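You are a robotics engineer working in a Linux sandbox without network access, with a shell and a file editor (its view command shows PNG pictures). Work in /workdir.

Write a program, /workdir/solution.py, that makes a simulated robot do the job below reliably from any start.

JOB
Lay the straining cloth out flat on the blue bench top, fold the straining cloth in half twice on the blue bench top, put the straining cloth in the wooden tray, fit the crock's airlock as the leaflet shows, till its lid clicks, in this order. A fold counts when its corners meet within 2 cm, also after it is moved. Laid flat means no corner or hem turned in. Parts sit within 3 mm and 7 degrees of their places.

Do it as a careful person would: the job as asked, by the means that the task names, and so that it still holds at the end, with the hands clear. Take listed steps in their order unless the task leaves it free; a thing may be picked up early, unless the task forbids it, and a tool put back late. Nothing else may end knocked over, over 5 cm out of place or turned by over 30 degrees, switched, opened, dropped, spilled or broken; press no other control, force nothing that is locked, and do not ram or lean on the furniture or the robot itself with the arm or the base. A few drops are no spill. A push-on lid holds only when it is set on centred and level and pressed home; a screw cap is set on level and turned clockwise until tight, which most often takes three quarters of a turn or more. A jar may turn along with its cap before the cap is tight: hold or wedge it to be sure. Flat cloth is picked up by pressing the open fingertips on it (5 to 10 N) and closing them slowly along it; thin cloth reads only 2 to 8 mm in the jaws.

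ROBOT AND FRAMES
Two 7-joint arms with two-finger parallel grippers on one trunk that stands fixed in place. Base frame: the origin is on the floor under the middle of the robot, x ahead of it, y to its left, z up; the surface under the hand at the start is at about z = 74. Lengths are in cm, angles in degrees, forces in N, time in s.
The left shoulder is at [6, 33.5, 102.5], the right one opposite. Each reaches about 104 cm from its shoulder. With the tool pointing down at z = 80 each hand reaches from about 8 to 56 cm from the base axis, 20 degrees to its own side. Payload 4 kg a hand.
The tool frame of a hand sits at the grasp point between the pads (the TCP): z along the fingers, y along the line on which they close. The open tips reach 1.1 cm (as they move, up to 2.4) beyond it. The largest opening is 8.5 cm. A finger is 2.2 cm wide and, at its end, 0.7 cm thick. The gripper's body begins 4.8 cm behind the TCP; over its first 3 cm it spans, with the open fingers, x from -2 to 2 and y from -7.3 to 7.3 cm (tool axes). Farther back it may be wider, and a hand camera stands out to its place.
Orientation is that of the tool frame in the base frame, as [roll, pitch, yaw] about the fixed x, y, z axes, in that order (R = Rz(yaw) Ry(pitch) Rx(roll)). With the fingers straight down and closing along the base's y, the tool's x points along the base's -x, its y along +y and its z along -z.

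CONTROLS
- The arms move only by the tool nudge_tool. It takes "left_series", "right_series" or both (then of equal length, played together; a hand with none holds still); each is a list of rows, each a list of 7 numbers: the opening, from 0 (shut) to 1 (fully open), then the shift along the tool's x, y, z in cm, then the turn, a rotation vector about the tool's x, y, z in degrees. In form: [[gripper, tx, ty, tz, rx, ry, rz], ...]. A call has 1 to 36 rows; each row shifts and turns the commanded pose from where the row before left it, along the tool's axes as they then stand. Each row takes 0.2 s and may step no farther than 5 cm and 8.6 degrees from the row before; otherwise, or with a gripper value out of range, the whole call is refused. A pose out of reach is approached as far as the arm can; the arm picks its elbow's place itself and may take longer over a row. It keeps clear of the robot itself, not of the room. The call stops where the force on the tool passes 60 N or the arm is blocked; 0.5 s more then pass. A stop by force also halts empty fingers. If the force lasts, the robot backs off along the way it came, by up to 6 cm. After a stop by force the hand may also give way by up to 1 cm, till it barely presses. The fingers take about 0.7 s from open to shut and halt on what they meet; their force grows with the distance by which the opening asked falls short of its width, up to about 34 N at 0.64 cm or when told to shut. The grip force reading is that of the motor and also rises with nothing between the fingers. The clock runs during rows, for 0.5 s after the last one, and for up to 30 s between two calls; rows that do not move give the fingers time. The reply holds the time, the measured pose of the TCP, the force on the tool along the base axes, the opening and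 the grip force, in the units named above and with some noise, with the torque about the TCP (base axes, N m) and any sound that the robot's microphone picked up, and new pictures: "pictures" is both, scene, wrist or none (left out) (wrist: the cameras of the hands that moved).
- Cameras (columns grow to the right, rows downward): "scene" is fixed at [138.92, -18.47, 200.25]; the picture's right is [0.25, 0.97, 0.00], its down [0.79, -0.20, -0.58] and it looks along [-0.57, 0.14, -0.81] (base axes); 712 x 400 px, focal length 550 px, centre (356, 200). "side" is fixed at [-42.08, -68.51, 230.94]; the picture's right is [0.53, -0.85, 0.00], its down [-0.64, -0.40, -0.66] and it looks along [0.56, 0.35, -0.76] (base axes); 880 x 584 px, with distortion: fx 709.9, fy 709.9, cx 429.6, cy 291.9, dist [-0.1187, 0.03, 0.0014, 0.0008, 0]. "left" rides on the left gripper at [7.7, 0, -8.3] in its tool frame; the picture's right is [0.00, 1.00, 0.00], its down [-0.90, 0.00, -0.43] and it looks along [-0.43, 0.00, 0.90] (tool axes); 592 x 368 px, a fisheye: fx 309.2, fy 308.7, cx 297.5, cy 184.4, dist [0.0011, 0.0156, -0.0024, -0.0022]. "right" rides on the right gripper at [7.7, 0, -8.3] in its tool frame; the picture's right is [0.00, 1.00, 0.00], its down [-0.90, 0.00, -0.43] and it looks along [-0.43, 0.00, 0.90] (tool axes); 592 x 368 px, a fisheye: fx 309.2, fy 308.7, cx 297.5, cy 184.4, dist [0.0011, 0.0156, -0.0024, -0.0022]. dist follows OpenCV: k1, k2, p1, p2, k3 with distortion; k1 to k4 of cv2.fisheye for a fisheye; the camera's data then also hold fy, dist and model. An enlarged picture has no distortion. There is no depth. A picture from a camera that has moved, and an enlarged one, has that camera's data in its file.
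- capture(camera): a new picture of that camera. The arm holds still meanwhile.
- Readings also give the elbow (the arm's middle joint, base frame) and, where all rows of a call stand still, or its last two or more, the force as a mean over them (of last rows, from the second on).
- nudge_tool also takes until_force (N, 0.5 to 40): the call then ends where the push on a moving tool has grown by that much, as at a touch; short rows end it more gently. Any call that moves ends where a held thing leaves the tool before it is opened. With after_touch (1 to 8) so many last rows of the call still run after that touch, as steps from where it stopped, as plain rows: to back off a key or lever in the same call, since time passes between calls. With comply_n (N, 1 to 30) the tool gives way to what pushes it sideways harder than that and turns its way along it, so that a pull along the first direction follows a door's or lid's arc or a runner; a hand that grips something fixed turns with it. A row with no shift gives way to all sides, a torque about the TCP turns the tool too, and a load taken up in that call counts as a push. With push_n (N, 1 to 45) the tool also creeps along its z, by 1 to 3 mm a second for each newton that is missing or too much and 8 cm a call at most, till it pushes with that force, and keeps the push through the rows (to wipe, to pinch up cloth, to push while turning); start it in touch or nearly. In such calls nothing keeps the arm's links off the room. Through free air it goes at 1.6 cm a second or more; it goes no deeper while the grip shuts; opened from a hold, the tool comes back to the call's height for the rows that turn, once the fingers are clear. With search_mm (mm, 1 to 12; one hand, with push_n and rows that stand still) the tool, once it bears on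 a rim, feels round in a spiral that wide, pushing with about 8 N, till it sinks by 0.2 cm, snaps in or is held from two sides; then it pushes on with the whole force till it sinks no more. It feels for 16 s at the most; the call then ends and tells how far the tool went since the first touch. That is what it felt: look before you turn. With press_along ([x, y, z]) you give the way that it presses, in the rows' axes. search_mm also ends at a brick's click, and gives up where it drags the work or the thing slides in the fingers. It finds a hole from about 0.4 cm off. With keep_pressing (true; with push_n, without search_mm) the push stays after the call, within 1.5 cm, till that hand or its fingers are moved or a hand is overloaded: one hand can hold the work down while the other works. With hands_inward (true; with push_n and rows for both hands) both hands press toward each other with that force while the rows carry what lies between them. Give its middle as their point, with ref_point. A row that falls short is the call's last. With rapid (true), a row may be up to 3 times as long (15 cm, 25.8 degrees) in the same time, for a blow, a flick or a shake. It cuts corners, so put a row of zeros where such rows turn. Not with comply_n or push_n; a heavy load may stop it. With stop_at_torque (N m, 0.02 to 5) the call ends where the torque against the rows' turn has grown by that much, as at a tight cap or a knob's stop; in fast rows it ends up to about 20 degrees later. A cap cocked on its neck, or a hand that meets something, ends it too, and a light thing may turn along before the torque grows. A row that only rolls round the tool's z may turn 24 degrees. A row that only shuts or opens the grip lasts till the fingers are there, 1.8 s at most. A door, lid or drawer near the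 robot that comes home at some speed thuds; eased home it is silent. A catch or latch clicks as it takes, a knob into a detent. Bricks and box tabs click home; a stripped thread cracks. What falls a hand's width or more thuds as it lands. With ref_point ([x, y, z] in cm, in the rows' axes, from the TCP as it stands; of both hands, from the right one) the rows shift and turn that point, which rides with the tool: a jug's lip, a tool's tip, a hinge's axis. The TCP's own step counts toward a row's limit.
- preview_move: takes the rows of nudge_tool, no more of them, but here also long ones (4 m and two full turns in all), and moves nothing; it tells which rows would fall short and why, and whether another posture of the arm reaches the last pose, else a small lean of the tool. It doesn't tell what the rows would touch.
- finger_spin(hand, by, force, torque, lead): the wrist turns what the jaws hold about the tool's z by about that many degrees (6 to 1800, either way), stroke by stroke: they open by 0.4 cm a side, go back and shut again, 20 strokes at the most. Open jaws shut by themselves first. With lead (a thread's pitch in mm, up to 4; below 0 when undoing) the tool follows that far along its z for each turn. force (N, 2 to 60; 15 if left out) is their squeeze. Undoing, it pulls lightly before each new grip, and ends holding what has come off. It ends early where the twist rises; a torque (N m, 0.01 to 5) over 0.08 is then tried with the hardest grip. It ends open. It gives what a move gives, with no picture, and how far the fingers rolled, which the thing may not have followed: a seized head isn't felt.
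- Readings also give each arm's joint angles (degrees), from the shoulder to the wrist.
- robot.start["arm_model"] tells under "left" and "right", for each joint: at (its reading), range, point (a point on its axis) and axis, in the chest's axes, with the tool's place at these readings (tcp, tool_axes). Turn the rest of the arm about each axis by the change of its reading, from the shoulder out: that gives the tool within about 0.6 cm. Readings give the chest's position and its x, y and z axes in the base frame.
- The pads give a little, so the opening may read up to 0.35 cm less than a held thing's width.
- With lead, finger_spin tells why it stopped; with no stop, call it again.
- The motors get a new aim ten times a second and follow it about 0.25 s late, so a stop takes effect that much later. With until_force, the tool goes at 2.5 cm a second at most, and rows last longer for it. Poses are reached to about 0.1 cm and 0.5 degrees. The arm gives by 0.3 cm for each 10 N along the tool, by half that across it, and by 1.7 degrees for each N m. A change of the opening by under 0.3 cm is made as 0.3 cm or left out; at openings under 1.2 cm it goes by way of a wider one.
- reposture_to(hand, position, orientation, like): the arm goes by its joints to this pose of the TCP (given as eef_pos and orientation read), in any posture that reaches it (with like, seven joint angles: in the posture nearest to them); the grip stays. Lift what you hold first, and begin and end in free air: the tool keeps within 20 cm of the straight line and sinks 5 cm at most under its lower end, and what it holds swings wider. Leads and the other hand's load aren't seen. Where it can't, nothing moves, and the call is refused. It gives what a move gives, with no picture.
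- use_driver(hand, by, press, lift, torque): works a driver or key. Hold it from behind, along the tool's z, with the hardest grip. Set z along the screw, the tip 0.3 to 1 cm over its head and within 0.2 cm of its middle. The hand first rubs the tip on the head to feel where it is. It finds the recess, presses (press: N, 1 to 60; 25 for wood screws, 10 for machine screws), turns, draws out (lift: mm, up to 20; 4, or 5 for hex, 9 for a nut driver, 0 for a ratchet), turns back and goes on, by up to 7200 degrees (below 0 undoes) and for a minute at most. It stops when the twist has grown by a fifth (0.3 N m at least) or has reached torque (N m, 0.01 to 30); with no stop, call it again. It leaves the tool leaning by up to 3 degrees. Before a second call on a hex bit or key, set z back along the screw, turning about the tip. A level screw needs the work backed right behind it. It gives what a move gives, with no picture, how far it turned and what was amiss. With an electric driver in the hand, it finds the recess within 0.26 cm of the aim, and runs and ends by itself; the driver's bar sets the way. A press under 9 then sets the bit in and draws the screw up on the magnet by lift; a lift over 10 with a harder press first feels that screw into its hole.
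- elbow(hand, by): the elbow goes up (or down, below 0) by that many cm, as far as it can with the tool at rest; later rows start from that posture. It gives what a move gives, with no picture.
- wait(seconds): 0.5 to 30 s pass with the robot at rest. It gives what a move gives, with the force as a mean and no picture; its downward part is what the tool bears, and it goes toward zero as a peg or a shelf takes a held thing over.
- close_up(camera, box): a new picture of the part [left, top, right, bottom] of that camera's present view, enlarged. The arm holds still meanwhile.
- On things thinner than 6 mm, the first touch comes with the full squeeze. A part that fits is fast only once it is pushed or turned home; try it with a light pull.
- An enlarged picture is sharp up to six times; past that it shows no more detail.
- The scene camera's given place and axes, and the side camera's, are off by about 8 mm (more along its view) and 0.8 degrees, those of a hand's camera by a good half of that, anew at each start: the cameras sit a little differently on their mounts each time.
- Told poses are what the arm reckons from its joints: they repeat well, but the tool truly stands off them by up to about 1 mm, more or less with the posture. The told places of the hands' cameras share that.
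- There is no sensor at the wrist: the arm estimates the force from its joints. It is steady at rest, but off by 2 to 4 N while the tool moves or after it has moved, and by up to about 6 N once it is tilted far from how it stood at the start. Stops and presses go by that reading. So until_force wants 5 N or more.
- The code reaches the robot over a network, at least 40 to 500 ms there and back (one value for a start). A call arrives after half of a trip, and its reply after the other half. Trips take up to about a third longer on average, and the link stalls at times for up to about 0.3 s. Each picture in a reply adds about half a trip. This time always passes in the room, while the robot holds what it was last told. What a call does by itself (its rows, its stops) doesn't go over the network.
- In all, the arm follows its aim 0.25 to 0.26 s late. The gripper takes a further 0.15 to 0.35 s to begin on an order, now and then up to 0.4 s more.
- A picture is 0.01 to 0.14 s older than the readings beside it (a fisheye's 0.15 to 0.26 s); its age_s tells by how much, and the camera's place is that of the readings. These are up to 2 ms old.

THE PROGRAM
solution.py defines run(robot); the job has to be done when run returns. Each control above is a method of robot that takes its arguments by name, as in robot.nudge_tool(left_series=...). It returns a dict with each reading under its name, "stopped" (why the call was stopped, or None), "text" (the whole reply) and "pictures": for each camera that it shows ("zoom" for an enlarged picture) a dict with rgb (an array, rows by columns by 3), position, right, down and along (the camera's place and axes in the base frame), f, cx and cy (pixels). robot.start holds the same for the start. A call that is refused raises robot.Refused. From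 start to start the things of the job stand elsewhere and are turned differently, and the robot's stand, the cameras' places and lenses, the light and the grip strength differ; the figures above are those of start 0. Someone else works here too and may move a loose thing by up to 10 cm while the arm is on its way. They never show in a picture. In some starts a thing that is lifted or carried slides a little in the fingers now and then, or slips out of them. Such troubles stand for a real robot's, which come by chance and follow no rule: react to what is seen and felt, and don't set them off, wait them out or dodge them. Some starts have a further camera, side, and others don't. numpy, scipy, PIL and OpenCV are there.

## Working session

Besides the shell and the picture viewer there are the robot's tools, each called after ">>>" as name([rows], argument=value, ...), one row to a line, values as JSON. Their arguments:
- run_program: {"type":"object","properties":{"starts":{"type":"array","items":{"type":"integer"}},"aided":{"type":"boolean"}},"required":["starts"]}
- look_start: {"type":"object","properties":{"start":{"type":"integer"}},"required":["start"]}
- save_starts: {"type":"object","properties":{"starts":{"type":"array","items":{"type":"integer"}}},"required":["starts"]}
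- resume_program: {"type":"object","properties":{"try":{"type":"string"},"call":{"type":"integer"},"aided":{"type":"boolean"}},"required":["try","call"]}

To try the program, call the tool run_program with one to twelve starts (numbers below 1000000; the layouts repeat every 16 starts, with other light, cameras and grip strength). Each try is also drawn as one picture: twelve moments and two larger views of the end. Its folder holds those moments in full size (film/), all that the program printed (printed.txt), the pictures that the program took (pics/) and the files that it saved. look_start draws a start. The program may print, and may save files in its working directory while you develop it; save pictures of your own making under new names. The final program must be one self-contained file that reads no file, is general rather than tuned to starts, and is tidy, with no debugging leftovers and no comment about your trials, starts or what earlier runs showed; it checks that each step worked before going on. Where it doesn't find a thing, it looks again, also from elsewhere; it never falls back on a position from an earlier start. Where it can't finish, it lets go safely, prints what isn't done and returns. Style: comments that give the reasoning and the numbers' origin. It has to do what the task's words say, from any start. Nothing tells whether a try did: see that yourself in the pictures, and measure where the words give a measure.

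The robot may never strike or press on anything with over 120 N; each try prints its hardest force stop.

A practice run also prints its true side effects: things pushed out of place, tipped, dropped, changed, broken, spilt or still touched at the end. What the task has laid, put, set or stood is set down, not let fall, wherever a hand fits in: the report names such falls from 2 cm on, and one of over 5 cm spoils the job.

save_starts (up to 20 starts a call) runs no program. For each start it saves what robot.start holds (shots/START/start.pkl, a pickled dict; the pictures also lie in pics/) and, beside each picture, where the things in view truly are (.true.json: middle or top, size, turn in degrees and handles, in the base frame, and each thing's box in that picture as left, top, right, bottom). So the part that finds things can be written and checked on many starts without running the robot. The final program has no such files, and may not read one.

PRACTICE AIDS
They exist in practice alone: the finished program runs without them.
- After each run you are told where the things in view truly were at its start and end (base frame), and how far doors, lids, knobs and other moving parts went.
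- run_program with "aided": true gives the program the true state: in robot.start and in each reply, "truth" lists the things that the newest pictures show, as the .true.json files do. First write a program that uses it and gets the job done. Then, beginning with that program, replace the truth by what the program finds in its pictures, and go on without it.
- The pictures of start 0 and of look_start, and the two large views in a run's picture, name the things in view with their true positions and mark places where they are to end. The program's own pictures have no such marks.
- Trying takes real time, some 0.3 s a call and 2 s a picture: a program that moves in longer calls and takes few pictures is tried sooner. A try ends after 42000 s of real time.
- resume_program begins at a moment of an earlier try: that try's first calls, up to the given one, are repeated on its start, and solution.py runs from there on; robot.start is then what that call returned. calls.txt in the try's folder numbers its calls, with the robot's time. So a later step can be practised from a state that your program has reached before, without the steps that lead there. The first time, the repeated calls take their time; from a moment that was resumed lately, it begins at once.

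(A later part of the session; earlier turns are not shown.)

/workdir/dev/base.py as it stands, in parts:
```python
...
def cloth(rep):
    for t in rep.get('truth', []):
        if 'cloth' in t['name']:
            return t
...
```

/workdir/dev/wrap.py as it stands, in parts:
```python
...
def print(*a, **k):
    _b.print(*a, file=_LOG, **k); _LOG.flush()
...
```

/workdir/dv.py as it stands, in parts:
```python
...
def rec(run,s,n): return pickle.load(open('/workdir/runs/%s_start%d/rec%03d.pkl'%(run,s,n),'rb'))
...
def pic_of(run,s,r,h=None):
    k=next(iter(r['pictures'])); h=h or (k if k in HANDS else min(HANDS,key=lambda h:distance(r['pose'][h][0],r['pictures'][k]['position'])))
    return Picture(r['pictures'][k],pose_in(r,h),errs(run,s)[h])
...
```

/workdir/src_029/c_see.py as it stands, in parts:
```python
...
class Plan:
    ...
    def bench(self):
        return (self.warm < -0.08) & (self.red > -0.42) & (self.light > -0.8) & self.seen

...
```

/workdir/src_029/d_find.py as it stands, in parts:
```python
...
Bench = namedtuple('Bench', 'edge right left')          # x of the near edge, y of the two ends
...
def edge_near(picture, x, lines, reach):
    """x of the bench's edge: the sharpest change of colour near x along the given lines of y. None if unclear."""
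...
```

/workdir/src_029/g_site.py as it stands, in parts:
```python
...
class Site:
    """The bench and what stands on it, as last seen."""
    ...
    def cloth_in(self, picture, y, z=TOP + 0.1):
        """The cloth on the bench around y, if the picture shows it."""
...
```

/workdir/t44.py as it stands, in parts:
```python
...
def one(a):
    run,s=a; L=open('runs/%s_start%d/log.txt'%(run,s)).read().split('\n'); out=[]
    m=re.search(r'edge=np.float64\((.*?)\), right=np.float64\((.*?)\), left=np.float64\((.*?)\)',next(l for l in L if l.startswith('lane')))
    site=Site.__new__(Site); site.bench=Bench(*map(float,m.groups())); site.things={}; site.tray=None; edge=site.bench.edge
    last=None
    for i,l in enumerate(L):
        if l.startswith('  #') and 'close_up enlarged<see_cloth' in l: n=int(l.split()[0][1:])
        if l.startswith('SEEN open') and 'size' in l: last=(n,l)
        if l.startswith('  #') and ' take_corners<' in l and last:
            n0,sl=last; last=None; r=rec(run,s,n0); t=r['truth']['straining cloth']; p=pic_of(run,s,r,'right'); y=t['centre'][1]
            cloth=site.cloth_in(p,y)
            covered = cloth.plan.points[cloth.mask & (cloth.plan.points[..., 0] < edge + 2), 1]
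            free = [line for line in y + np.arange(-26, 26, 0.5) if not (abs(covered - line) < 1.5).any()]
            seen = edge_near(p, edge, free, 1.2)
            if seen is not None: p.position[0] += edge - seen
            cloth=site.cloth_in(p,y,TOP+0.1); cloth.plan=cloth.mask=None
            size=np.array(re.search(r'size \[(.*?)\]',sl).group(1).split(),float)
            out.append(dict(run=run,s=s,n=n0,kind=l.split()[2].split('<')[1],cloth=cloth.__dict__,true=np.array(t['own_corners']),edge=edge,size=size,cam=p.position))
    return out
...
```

```bash
cd /workdir; cat src/d_find.py | sed -n 1,70p; cat > t47.py <<'EOF'
from dv import *
import re
from multiprocessing import Pool
def one(a):
    run,s=a; L=open('runs/%s_start%d/log.txt'%(run,s)).read().split('\n'); out=[]
    m=re.search(r'edge=np.float64\((.*?)\), right=np.float64\((.*?)\), left=np.float64\((.*?)\)',next(l for l in L if l.startswith('lane')))
    site=Site.__new__(Site); site.bench=Bench(*map(float,m.groups())); site.things={}; site.tray=None; edge=site.bench.edge
    for l in L:
        if l.startswith('  #') and 'close_up enlarged<see_cloth<' in l:
            n=int(l.split()[0][1:]); r=rec(run,s,n); t=r['truth'].get('straining cloth')
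            if not t: continue
            p=pic_of(run,s,r,'right'); y=t['centre'][1]; cloth=site.cloth_in(p,y)
            if not cloth: continue
            covered = cloth.plan.points[cloth.mask & (cloth.plan.points[..., 0] < edge + 2), 1]
            free = [line for line in y + np.arange(-26, 26, 0.5) if not (abs(covered - line) < 1.5).any()]
            seen = edge_near(p, edge, free, 1.2) if len(free)>8 else None
            out.append('%d:%s'%(n,'None' if seen is None else '%.2f'%(edge-seen)))
    return '%s %d edge %.2f '%(run,s,edge)+' '.join(out)
A=[('022',s) for s in (2,7,12,9,14,5,4,51,1,6,15,8)]+[('029',s) for s in (63,60,62,71,48,67,58,59,61,53,66,57)]
with Pool(2) as P: print('\n'.join(P.map(one,A)))
EOF
OMP_NUM_THREADS=1 ./r.sh t47.py
```

```text
# ------------------------------------------------------------------------------------------ finding things

# Sizes as measured in the pictures. The bench stands square to the robot, with walls behind and on the left and
# the leaflet on its last third.
BENCH_LENGTH, BENCH_DEPTH, LEAFLET = 125.6, 69.6, 43.0
TRAY_SIDE, TRAY_SHORT_SIDE, TRAY_WALL, TRAY_FLOOR, TRAY_TOP = 26.7, 25.7, 0.8, 74.4, 77.5
NECK_TOP = 89.2

Bench = namedtuple('Bench', 'edge right left')          # x of the near edge, y of the two ends
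Tray = namedtuple('Tray', 'centre angle size')          # size along the angle and across it

# Radius and height of what shows from above, its hues and their least strength. The cup is white.
Look = namedtuple('Look', 'radius height hues strength')
LOOKS = {'crock': Look(5.5, 8.8, (16, 34), 0.35), 'ring': Look(2.75, 1.0, (-140, -50), 0.13),
         'lid': Look(2.05, 2.2, (33, 60), 0.4), 'block': Look(3.4, 3.0, (8, 28), 0.3),
         'bung': Look(1.75, 2.8, (24, 42), 0.6), 'cup': Look(1.7, 4.5, None, 0.45),
         'float': Look(0.9, 3.4, (-25, 16), 0.2)}


def border(plan, axis, sign):
    """About where the blue top begins, coming along an axis from below (sign 1) or above (-1), if that shows."""
    blue = largest(plan.morph(plan.bench(), cv2.MORPH_OPEN, 0.6))
    blue, seen, places = (np.moveaxis(layer, axis, 0)[::sign] for layer in (blue, plan.seen, plan.points[..., axis]))
    first, lines = blue.argmax(0), np.arange(blue.shape[1])
    usable = (first > 3) & seen[np.maximum(first - 3, 0), lines]
    if usable.sum() < 10 * plan.density:
        return None
    return sign * np.percentile(sign * places[first, lines][usable], 15)    # things and glare only hide the border


def find_bench(pictures):
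    plans = [Plan(picture, picture.position, np.array([32, 55]), density=4) for picture in pictures]
    edges, ends = ([place for place in (border(plan, *way) for plan in plans) if place is not None]
                   for way in ((0, 1), (1, -1)))
    if not edges or not ends:
        return None
    return Bench(np.median(edges), max(ends) - BENCH_LENGTH, max(ends))


def edge_near(picture, x, lines, reach):
    """x of the bench's edge: the sharpest change of colour near x along the given lines of y. None if unclear."""
    half = np.ptp(lines) / 2
    plan = Plan(picture, (x, min(lines) + half), np.array([reach, half]) + 0.3, density=20)
    change = np.linalg.norm(ndi.gaussian_filter(plan.rgb.astype(np.float32), (2, 4, 0), order=(1, 0, 0)), axis=2)
    columns = ((np.asarray(lines) - plan.origin[1]) * plan.density).astype(int)
    columns = columns[plan.seen[:, columns].all(0)]
    places = plan.points[change[:, columns].argmax(0), 0, 0]
    agreeing = abs(places[:, None] - places) < 0.15
    if len(places) < 8 or agreeing.sum(1).max() < 0.4 * len(places):
        return None
    return places[agreeing[agreeing.sum(1).argmax()]].mean()


def find_tray(picture, bench):
    """The rectangle of the tray's size that most of the wood's outline lies on, if that is two sides or more.

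    So neither cloth that touches the tray matters, nor floor and wall, which are brown too, right behind it.
    """
    plan = Plan(picture, picture.position, 40, TRAY_TOP, 6)
    x, y = np.moveaxis(picture.on_level(np.dstack([plan.points, np.full(plan.seen.shape, TRAY_TOP)]), TOP), -1, 0)
    on_bench = (x > bench.edge + 0.7) & (x < bench.edge + BENCH_DEPTH - 0.7) & (y > bench.right + 0.7)
    wood = plan.coloured((5, 31), 0.3) & on_bench
    wood = largest(plan.morph(plan.morph(wood, cv2.MORPH_CLOSE, 0.2), cv2.MORPH_OPEN, 0.4))
    if wood.sum() < 150 * plan.density ** 2:
        return None
    rim, middle = plan.rim(wood), plan.points[wood].mean(0)
    rim = rim[plan.at(plan.morph(on_bench & plan.seen, cv2.MORPH_ERODE, 0.5), rim) > 0.5] - middle
    nadir, height = picture.position[:2] - middle, picture.position[2]
    line, shifts, best = np.arange(-25, 25, 0.1), np.arange(-5, 5, 0.05), (0, None)
    for angle in np.arange(-45, 45, 0.5):
022 2 edge 37.27 19:0.07 32:0.09 39:0.05 67:0.09 74:0.06 100:0.06 107:0.10 141:0.07 151:0.08 158:0.02 195:0.04 202:0.07 209:0.06
022 7 edge 42.11 19:0.03 33:-0.06 40:-0.06 66:-0.07 73:-0.05 106:-0.04 114:-0.06 121:-0.04 157:-0.05 164:-0.06 171:-0.04
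022 12 edge 42.14 19:0.08 33:0.08 46:-0.00 53:0.12 81:0.05 94:0.08 101:0.15 126:0.22 133:0.20 170:0.15 180:0.05 187:0.06 225:0.07 232:0.07 239:0.07
022 9 edge 37.18 19:0.16 34:0.11 41:0.08 70:0.11 77:0.11 111:0.16 119:0.16 126:0.10 161:0.15 170:0.13 177:0.13
022 14 edge 42.04 19:-0.13 35:-0.12 51:-0.03 60:-0.15 87:-0.11 101:-0.00 108:0.04 135:-0.14 142:-0.01 175:0.10 182:-0.08 189:-0.17 227:0.10 234:-0.12 241:-0.12
022 5 edge 37.21 19:-0.05 33:0.01 40:-0.05 67:-0.05 80:-0.07 87:-0.12 114:-0.12 121:-0.19 157:-0.03 165:-0.03 172:-0.07 207:-0.05 214:-0.07 221:-0.10
022 4 edge 37.04 19:-0.29 33:-0.31 40:-0.35 65:-0.37 72:-0.31 79:-0.39 115:-0.32 122:-0.31 129:-0.27 166:-0.33 173:-0.29 180:-0.35
022 51 edge 37.14 19:-0.09 34:-0.08 47:-0.07 60:-0.10 67:-0.13 96:-0.13 109:-0.07 116:-0.12 142:-0.13 149:-0.15 189:-0.10 197:-0.08 204:-0.16 240:-0.13 247:0.13 254:-0.11
022 1 edge 32.27 22:-0.24 38:-0.28 45:-0.21 73:-0.24 81:-0.27 88:-0.27 126:-0.28 134:-0.25 141:-0.31 177:-0.25 184:-0.08 191:-0.27
022 6 edge 32.21 19:0.18 33:0.01 46:0.18 53:0.13 80:0.10 93:0.13 100:0.15 126:0.20 133:0.15 171:0.14 178:0.19 185:0.16 220:0.37 229:0.16 236:0.13
022 15 edge 37.24 19:-0.37 34:-0.39 41:-0.33 69:-0.32 76:-0.37 104:-0.38 111:-0.37 149:-0.34 155:-0.30 169:-0.36 185:-0.34 198:-0.37 205:-0.41 234:-0.34 241:-0.30 274:-0.39 280:-0.35 294:-0.35 310:-0.36
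022 8 edge 37.14 19:-0.08 34:-0.12 41:-0.20 43:-0.14 73:-0.15 80:-0.15 106:-0.15 113:-0.12 150:-0.14 158:-0.12 165:-0.14 201:-0.26 208:-0.12 215:-0.16
029 63 edge 37.20 19:0.04 32:-0.16 41:-0.17 68:-0.18 75:-0.18 101:-0.18 110:-0.19 136:-0.09 150:-0.18 166:-0.13 173:-0.16 200:-0.15 217:-0.12 224:-0.13 251:-0.18 267:-0.12 276:-0.20 303:-0.17 312:-0.14 348:-0.12 358:-0.12 366:-0.18
029 60 edge 42.14 19:0.06 33:-0.00 43:-0.00 69:-0.00 90:0.02 99:0.12 125:0.10 134:0.35 171:0.05 181:0.04 190:0.08 225:0.04 231:0.04 249:0.04 271:0.01 287:0.01 302:0.02 308:0.04 316:0.06 324:0.04
029 62 edge 42.12 19:-0.04 33:0.12 42:0.02 70:0.19 85:0.16 94:0.08 101:0.20 110:0.75 135:0.15 144:0.90 180:0.02 193:0.01 200:0.01 236:0.01 242:0.15 261:0.04 282:-0.02 296:0.05 311:-0.02
029 71 edge 42.13 19:0.06 34:0.03 43:0.01 72:0.01 93:0.02 102:0.01 129:0.03 136:-0.00 171:0.03 181:0.03 190:0.02 223:0.07 230:0.01 239:0.00
029 48 edge 37.02 19:0.26 33:0.30 47:0.26 54:0.23 82:0.20 97:0.29 106:0.20 135:0.09 144:0.19 181:0.24 191:0.30 198:0.28 227:0.33 246:0.26 262:0.36 275:0.24 284:0.22 311:0.23 325:0.29 334:0.21
029 67 edge 37.18 19:-0.08 35:-0.06 48:-0.03 57:0.01 86:-0.06 99:-0.04 108:0.05 135:0.05 143:-0.04 150:0.04 189:-0.05 198:-0.04 205:-0.04 239:-0.06 248:-0.04 255:-0.05
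029 58 edge 37.02 22:-0.52 35:-0.50 44:-0.47 74:-0.51 87:-0.48 96:-0.47 123:-0.50 130:-0.51 169:-0.48 181:-0.54 188:-0.51 223:-0.50 230:-0.51 239:-0.52
029 59 edge 32.21 19:-0.26 33:-0.28 40:-0.27 68:-0.28 82:-0.29 91:-0.27 118:-0.32 125:-0.25 163:-0.30 173:-0.27 180:-0.27 216:-0.30 225:-0.28 232:-0.31
029 61 edge 32.23 19:-0.06 33:-0.02 42:-0.03 70:-0.01 83:-0.05 90:0.04 116:1.25 125:-0.03 164:-0.04 174:0.05 181:-0.03 217:-0.02 223:-0.05 237:-0.02 255:-0.03 273:-0.02 280:-0.02 301:-0.01 321:-0.01 337:0.02
029 53 edge 37.37 19:0.04 32:-0.01 41:-0.02 50:-0.04 59:0.05 68:-0.05 77:-0.01 87:-0.06 114:-0.04 121:-0.02 161:-0.00 172:-0.02 179:-0.04 213:-0.00 220:-0.04 229:-0.05
029 66 edge 37.10 19:-0.30 33:-0.28 42:-0.32 70:-0.38 77:-0.36 115:-0.35 124:-0.29 131:-0.31 167:-0.31 177:-0.31 186:-0.29
029 57 edge 37.16 19:-0.02 32:-0.01 41:-0.07 71:-0.04 78:-0.10 107:-0.08 114:-0.07 152:-0.05 161:-0.01 168:-0.08 206:-0.02 215:-0.03 224:-0.07
```

```bash
cd /workdir; wc -l src/*; cat src/g_site.py
```

```text
   233 src/a_geom.py
   160 src/b_arms.py
   197 src/c_see.py
   144 src/d_find.py
    44 src/e_circle.py
   145 src/f_cloth_see.py
   149 src/g_site.py
   597 src/h_cloth.py
   369 src/i_airlock.py
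    46 src/j_run.py
  2084 total
# ------------------------------------------------------------------------------------------------ the bench

class Site:
    """The bench and what stands on it, as last seen."""

    def __init__(self, robot):
        self.arms = Arms(robot)
        self.eyes = Eyes(self.arms)
        self.bench = self.tray = self.heap = self.cloth_y = None
        self.things = {}

    def survey(self):
        """Find everything with both cameras, from further places if the first two don't show it all."""
        eyes = self.eyes
        for count, (x, y, turn) in enumerate([(52, 21, 90), (56, 21, 0), (66, 36, 0), (50, 36, 0), (66, 16, 0)]):
            eyes.aim({hand: eyes.viewpoint(hand, (x, y * SIDE[hand], 122), -turn * SIDE[hand]) for hand in HANDS})
            for hand in HANDS:
                eyes.whole(hand)
            if count == 0:
                continue
            left, right = (eyes.calibrate(hand) for hand in HANDS)
            self.bench = bench = find_bench(left)
            if bench:
                self.tray = next(filter(None, (find_tray(picture, bench) for picture in right[::-1])), None)
                self.things = {}
                self.heap = self.cloth_in(right[-1], (bench.left + bench.right) / 2) or self.heap
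            if bench and self.tray and self.heap:
                self.cloth_y = self.heap.centre[1]
                self.things = find_things(left, bench, [(*xy, 1.5, TOP + 4) for xy in self.heap.rim[::20]])
                if len(self.things) == len(LOOKS):
                    break
        if 'crock' not in self.things:
            raise Trouble('bench, tray, cloth and crock are not all to be seen')
        self.measure_edge()

    def measure_edge(self):
        """The fingers will work 3 mm from the bench's edge, so it is measured from close by."""
        for y in self.cloth_y + np.array([-16, -28, -4]):
            edge = self.bench.edge
            self.eyes.aim({'right': self.eyes.viewpoint('right', (edge + 8, y, TOP + 25), lean=10)})
            picture = self.eyes.enlarged('right', (edge, y, TOP), 10)
            edge = edge_near(picture, edge, y + np.arange(-8, 8.1, 0.5), 2.5)
            if edge is not None:
                self.bench = self.bench._replace(edge=edge)
                return
        raise Trouble("the bench's edge is not to be seen")

    def posts(self):
        return posts_of(self.things) + tray_posts(self.tray)

    def cloth_in(self, picture, y, z=TOP + 0.1):
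        """The cloth on the bench around y, if the picture shows it."""
        edge, right, left = self.bench
        plan = Plan(picture, (edge + 21, y), 27, z)
        posts = posts_of(self.things)
        if self.tray:
            posts += tray_posts(self.tray) + [(*self.tray.centre, TRAY_SIDE / 2, TRAY_TOP)]
        xs, ys = np.moveaxis(plan.points, -1, 0)
        leaflet = (xs > edge + LEAFLET - 1) & (ys > (left + right) / 2 + 6)
        overhang = (xs > edge - 4.5) & (plan.light > 0)     # the floor and the robot's stand are darker than the top
        mask = cloth_mask(plan, ((xs > edge) | overhang) & (ys > right + 0.3) & ~leaflet & ~plan.hidden_by(posts))
        return None if mask is None else Cloth(plan, mask)

    def see_cloth(self):
        """The cloth from above, with the camera turned and set off so that its fingers are out of the way."""
        edge, right, left = self.bench
        places = [self.cloth_y, right + 63, right + 35]
        while places:
            y = places.pop(0)
            self.eyes.aim({'left': Arms.REST['left'],
                           'right': self.eyes.viewpoint('right', (edge + 19, y - 12, TOP + 52), 90)})
            picture = self.eyes.enlarged('right', (edge + 21, y, TOP), 27)
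            cloth = self.cloth_in(picture, y)
            if cloth is None:
                continue
            if abs(cloth.rim[:, 1] - y).max() > 26 and abs(cloth.centre[1] - y) > 3 and places:
                places[0] = cloth.centre[1]             # it runs out of the picture
                continue
            # From this height the camera's tilt is worth 3 mm; the bench's edge in the same picture takes it out.
            covered = cloth.plan.points[cloth.mask & (cloth.plan.points[..., 0] < edge + 2), 1]
            free = [line for line in y + np.arange(-26, 26, 0.5) if not (abs(covered - line) < 1.5).any()]
            seen = edge_near(picture, edge, free, 1.2) if len(free) > 8 else None
            if seen is not None:
                picture.position[0] += edge - seen
            self.cloth_y = cloth.centre[1]
            return self.cloth_in(picture, y, TOP + (0.1 if cloth.open > 0.45 else 0.6)) or cloth
        raise Trouble('the cloth is not to be seen on the bench')

    def see_things(self, skip, gap=OPEN):
        """Find the crock and the small things anew, from two sides."""
        edge, _, left = self.bench
        pictures = []
        for x, y in ((18, -44), (24, -22)):
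            self.eyes.aim({'left': self.eyes.viewpoint('left', (edge + x, left + y, 122))._replace(gap=gap)})
            pictures.append(self.eyes.whole('left'))
        things = find_things(pictures, self.bench, skip=skip)
        if 'crock' not in things:
            raise Trouble('the crock is not to be seen')
        self.things = things

    def see_tray(self):
        """Find the tray anew, first where it should be. Returns the picture."""
        edge, right, _ = self.bench
        for x, y in (self.tray.centre, (edge + 42, right + 25), (edge + 28, right + 45)):
            self.eyes.aim({'left': Arms.REST['left'], 'right': self.eyes.viewpoint('right', (x - 9, y, 122))})
            picture = self.eyes.whole('right')
            tray = find_tray(picture, self.bench)
            if tray:
                self.tray = tray
                return picture
        raise Trouble('the tray is not to be seen')

    def see_cloth_in_tray(self):
        self.see_tray()
        centre, angle, _ = self.tray
        plan = Plan(self.eyes.enlarged('right', np.r_[centre, TRAY_FLOOR], 16), centre, 16, TRAY_FLOOR + 0.6)
        mask = cloth_mask(plan, abs(spun(plan.points - centre, -angle)).max(2) < TRAY_SIDE / 2)
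        return None if mask is None else Cloth(plan, mask)

    def move_tray(self, centre, angle, avoid=None):
        """Slide the tray by its left wall, taking hold away from the points to avoid. Returns a picture of it."""
        arms = self.arms
        for _ in range(4):
            picture = self.see_tray()
            tray = self.tray
            if distance(tray.centre, centre) < 2.5 and abs(tray.angle - angle) < 8:
                return picture

            def wall(along, centre=tray.centre, angle=tray.angle):
                return centre + spun((along, (tray.size[1] - TRAY_WALL) / 2), angle)

            along = -6 if avoid is None else max((-6, -9, -3, 0),
                                                 key=lambda along: min(3.5, distance(avoid, wall(along)).min()))
            start, end = wall(along), wall(along, centre, angle)
            lean = min(range(0, 41, 2), key=lambda lean: sum(strain('right', above(xy, 1.6, downward(turn, lean)))
                                                             for xy, turn in ((start, tray.angle), (end, angle))))
            R = downward(tray.angle, lean)
            arms.go({'right': [eased('right', above(start, 20, R, 3.4)), above(start, 5, R, 3.4)]})
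            if not arms.play({'right': [above(start, 1.6, R, 3.4)]}, 0.5, until_force=10):
                arms.play({'right': [Way(gap=0), Way()]})
            if abs(arms.gap('right') - TRAY_WALL) < 0.5:
                ways = [above(wall(along, tray.centre + (centre - tray.centre) * k, turn), 1.75, downward(turn, lean))
                        for k, turn in zip(np.linspace(0, 1, 5), np.linspace(tray.angle, angle, 5))]
                if not arms.play({'right': ways + [above(end, 1.6, ways[-1].R)]}, 2.2):
                    self.tray = tray._replace(centre=np.array(centre), angle=angle)
            arms.play({'right': [Way(gap=3.0), Way(), arms.raised('right', TOP + 10)]}, 3)
        raise Trouble('the tray could not be moved')
```

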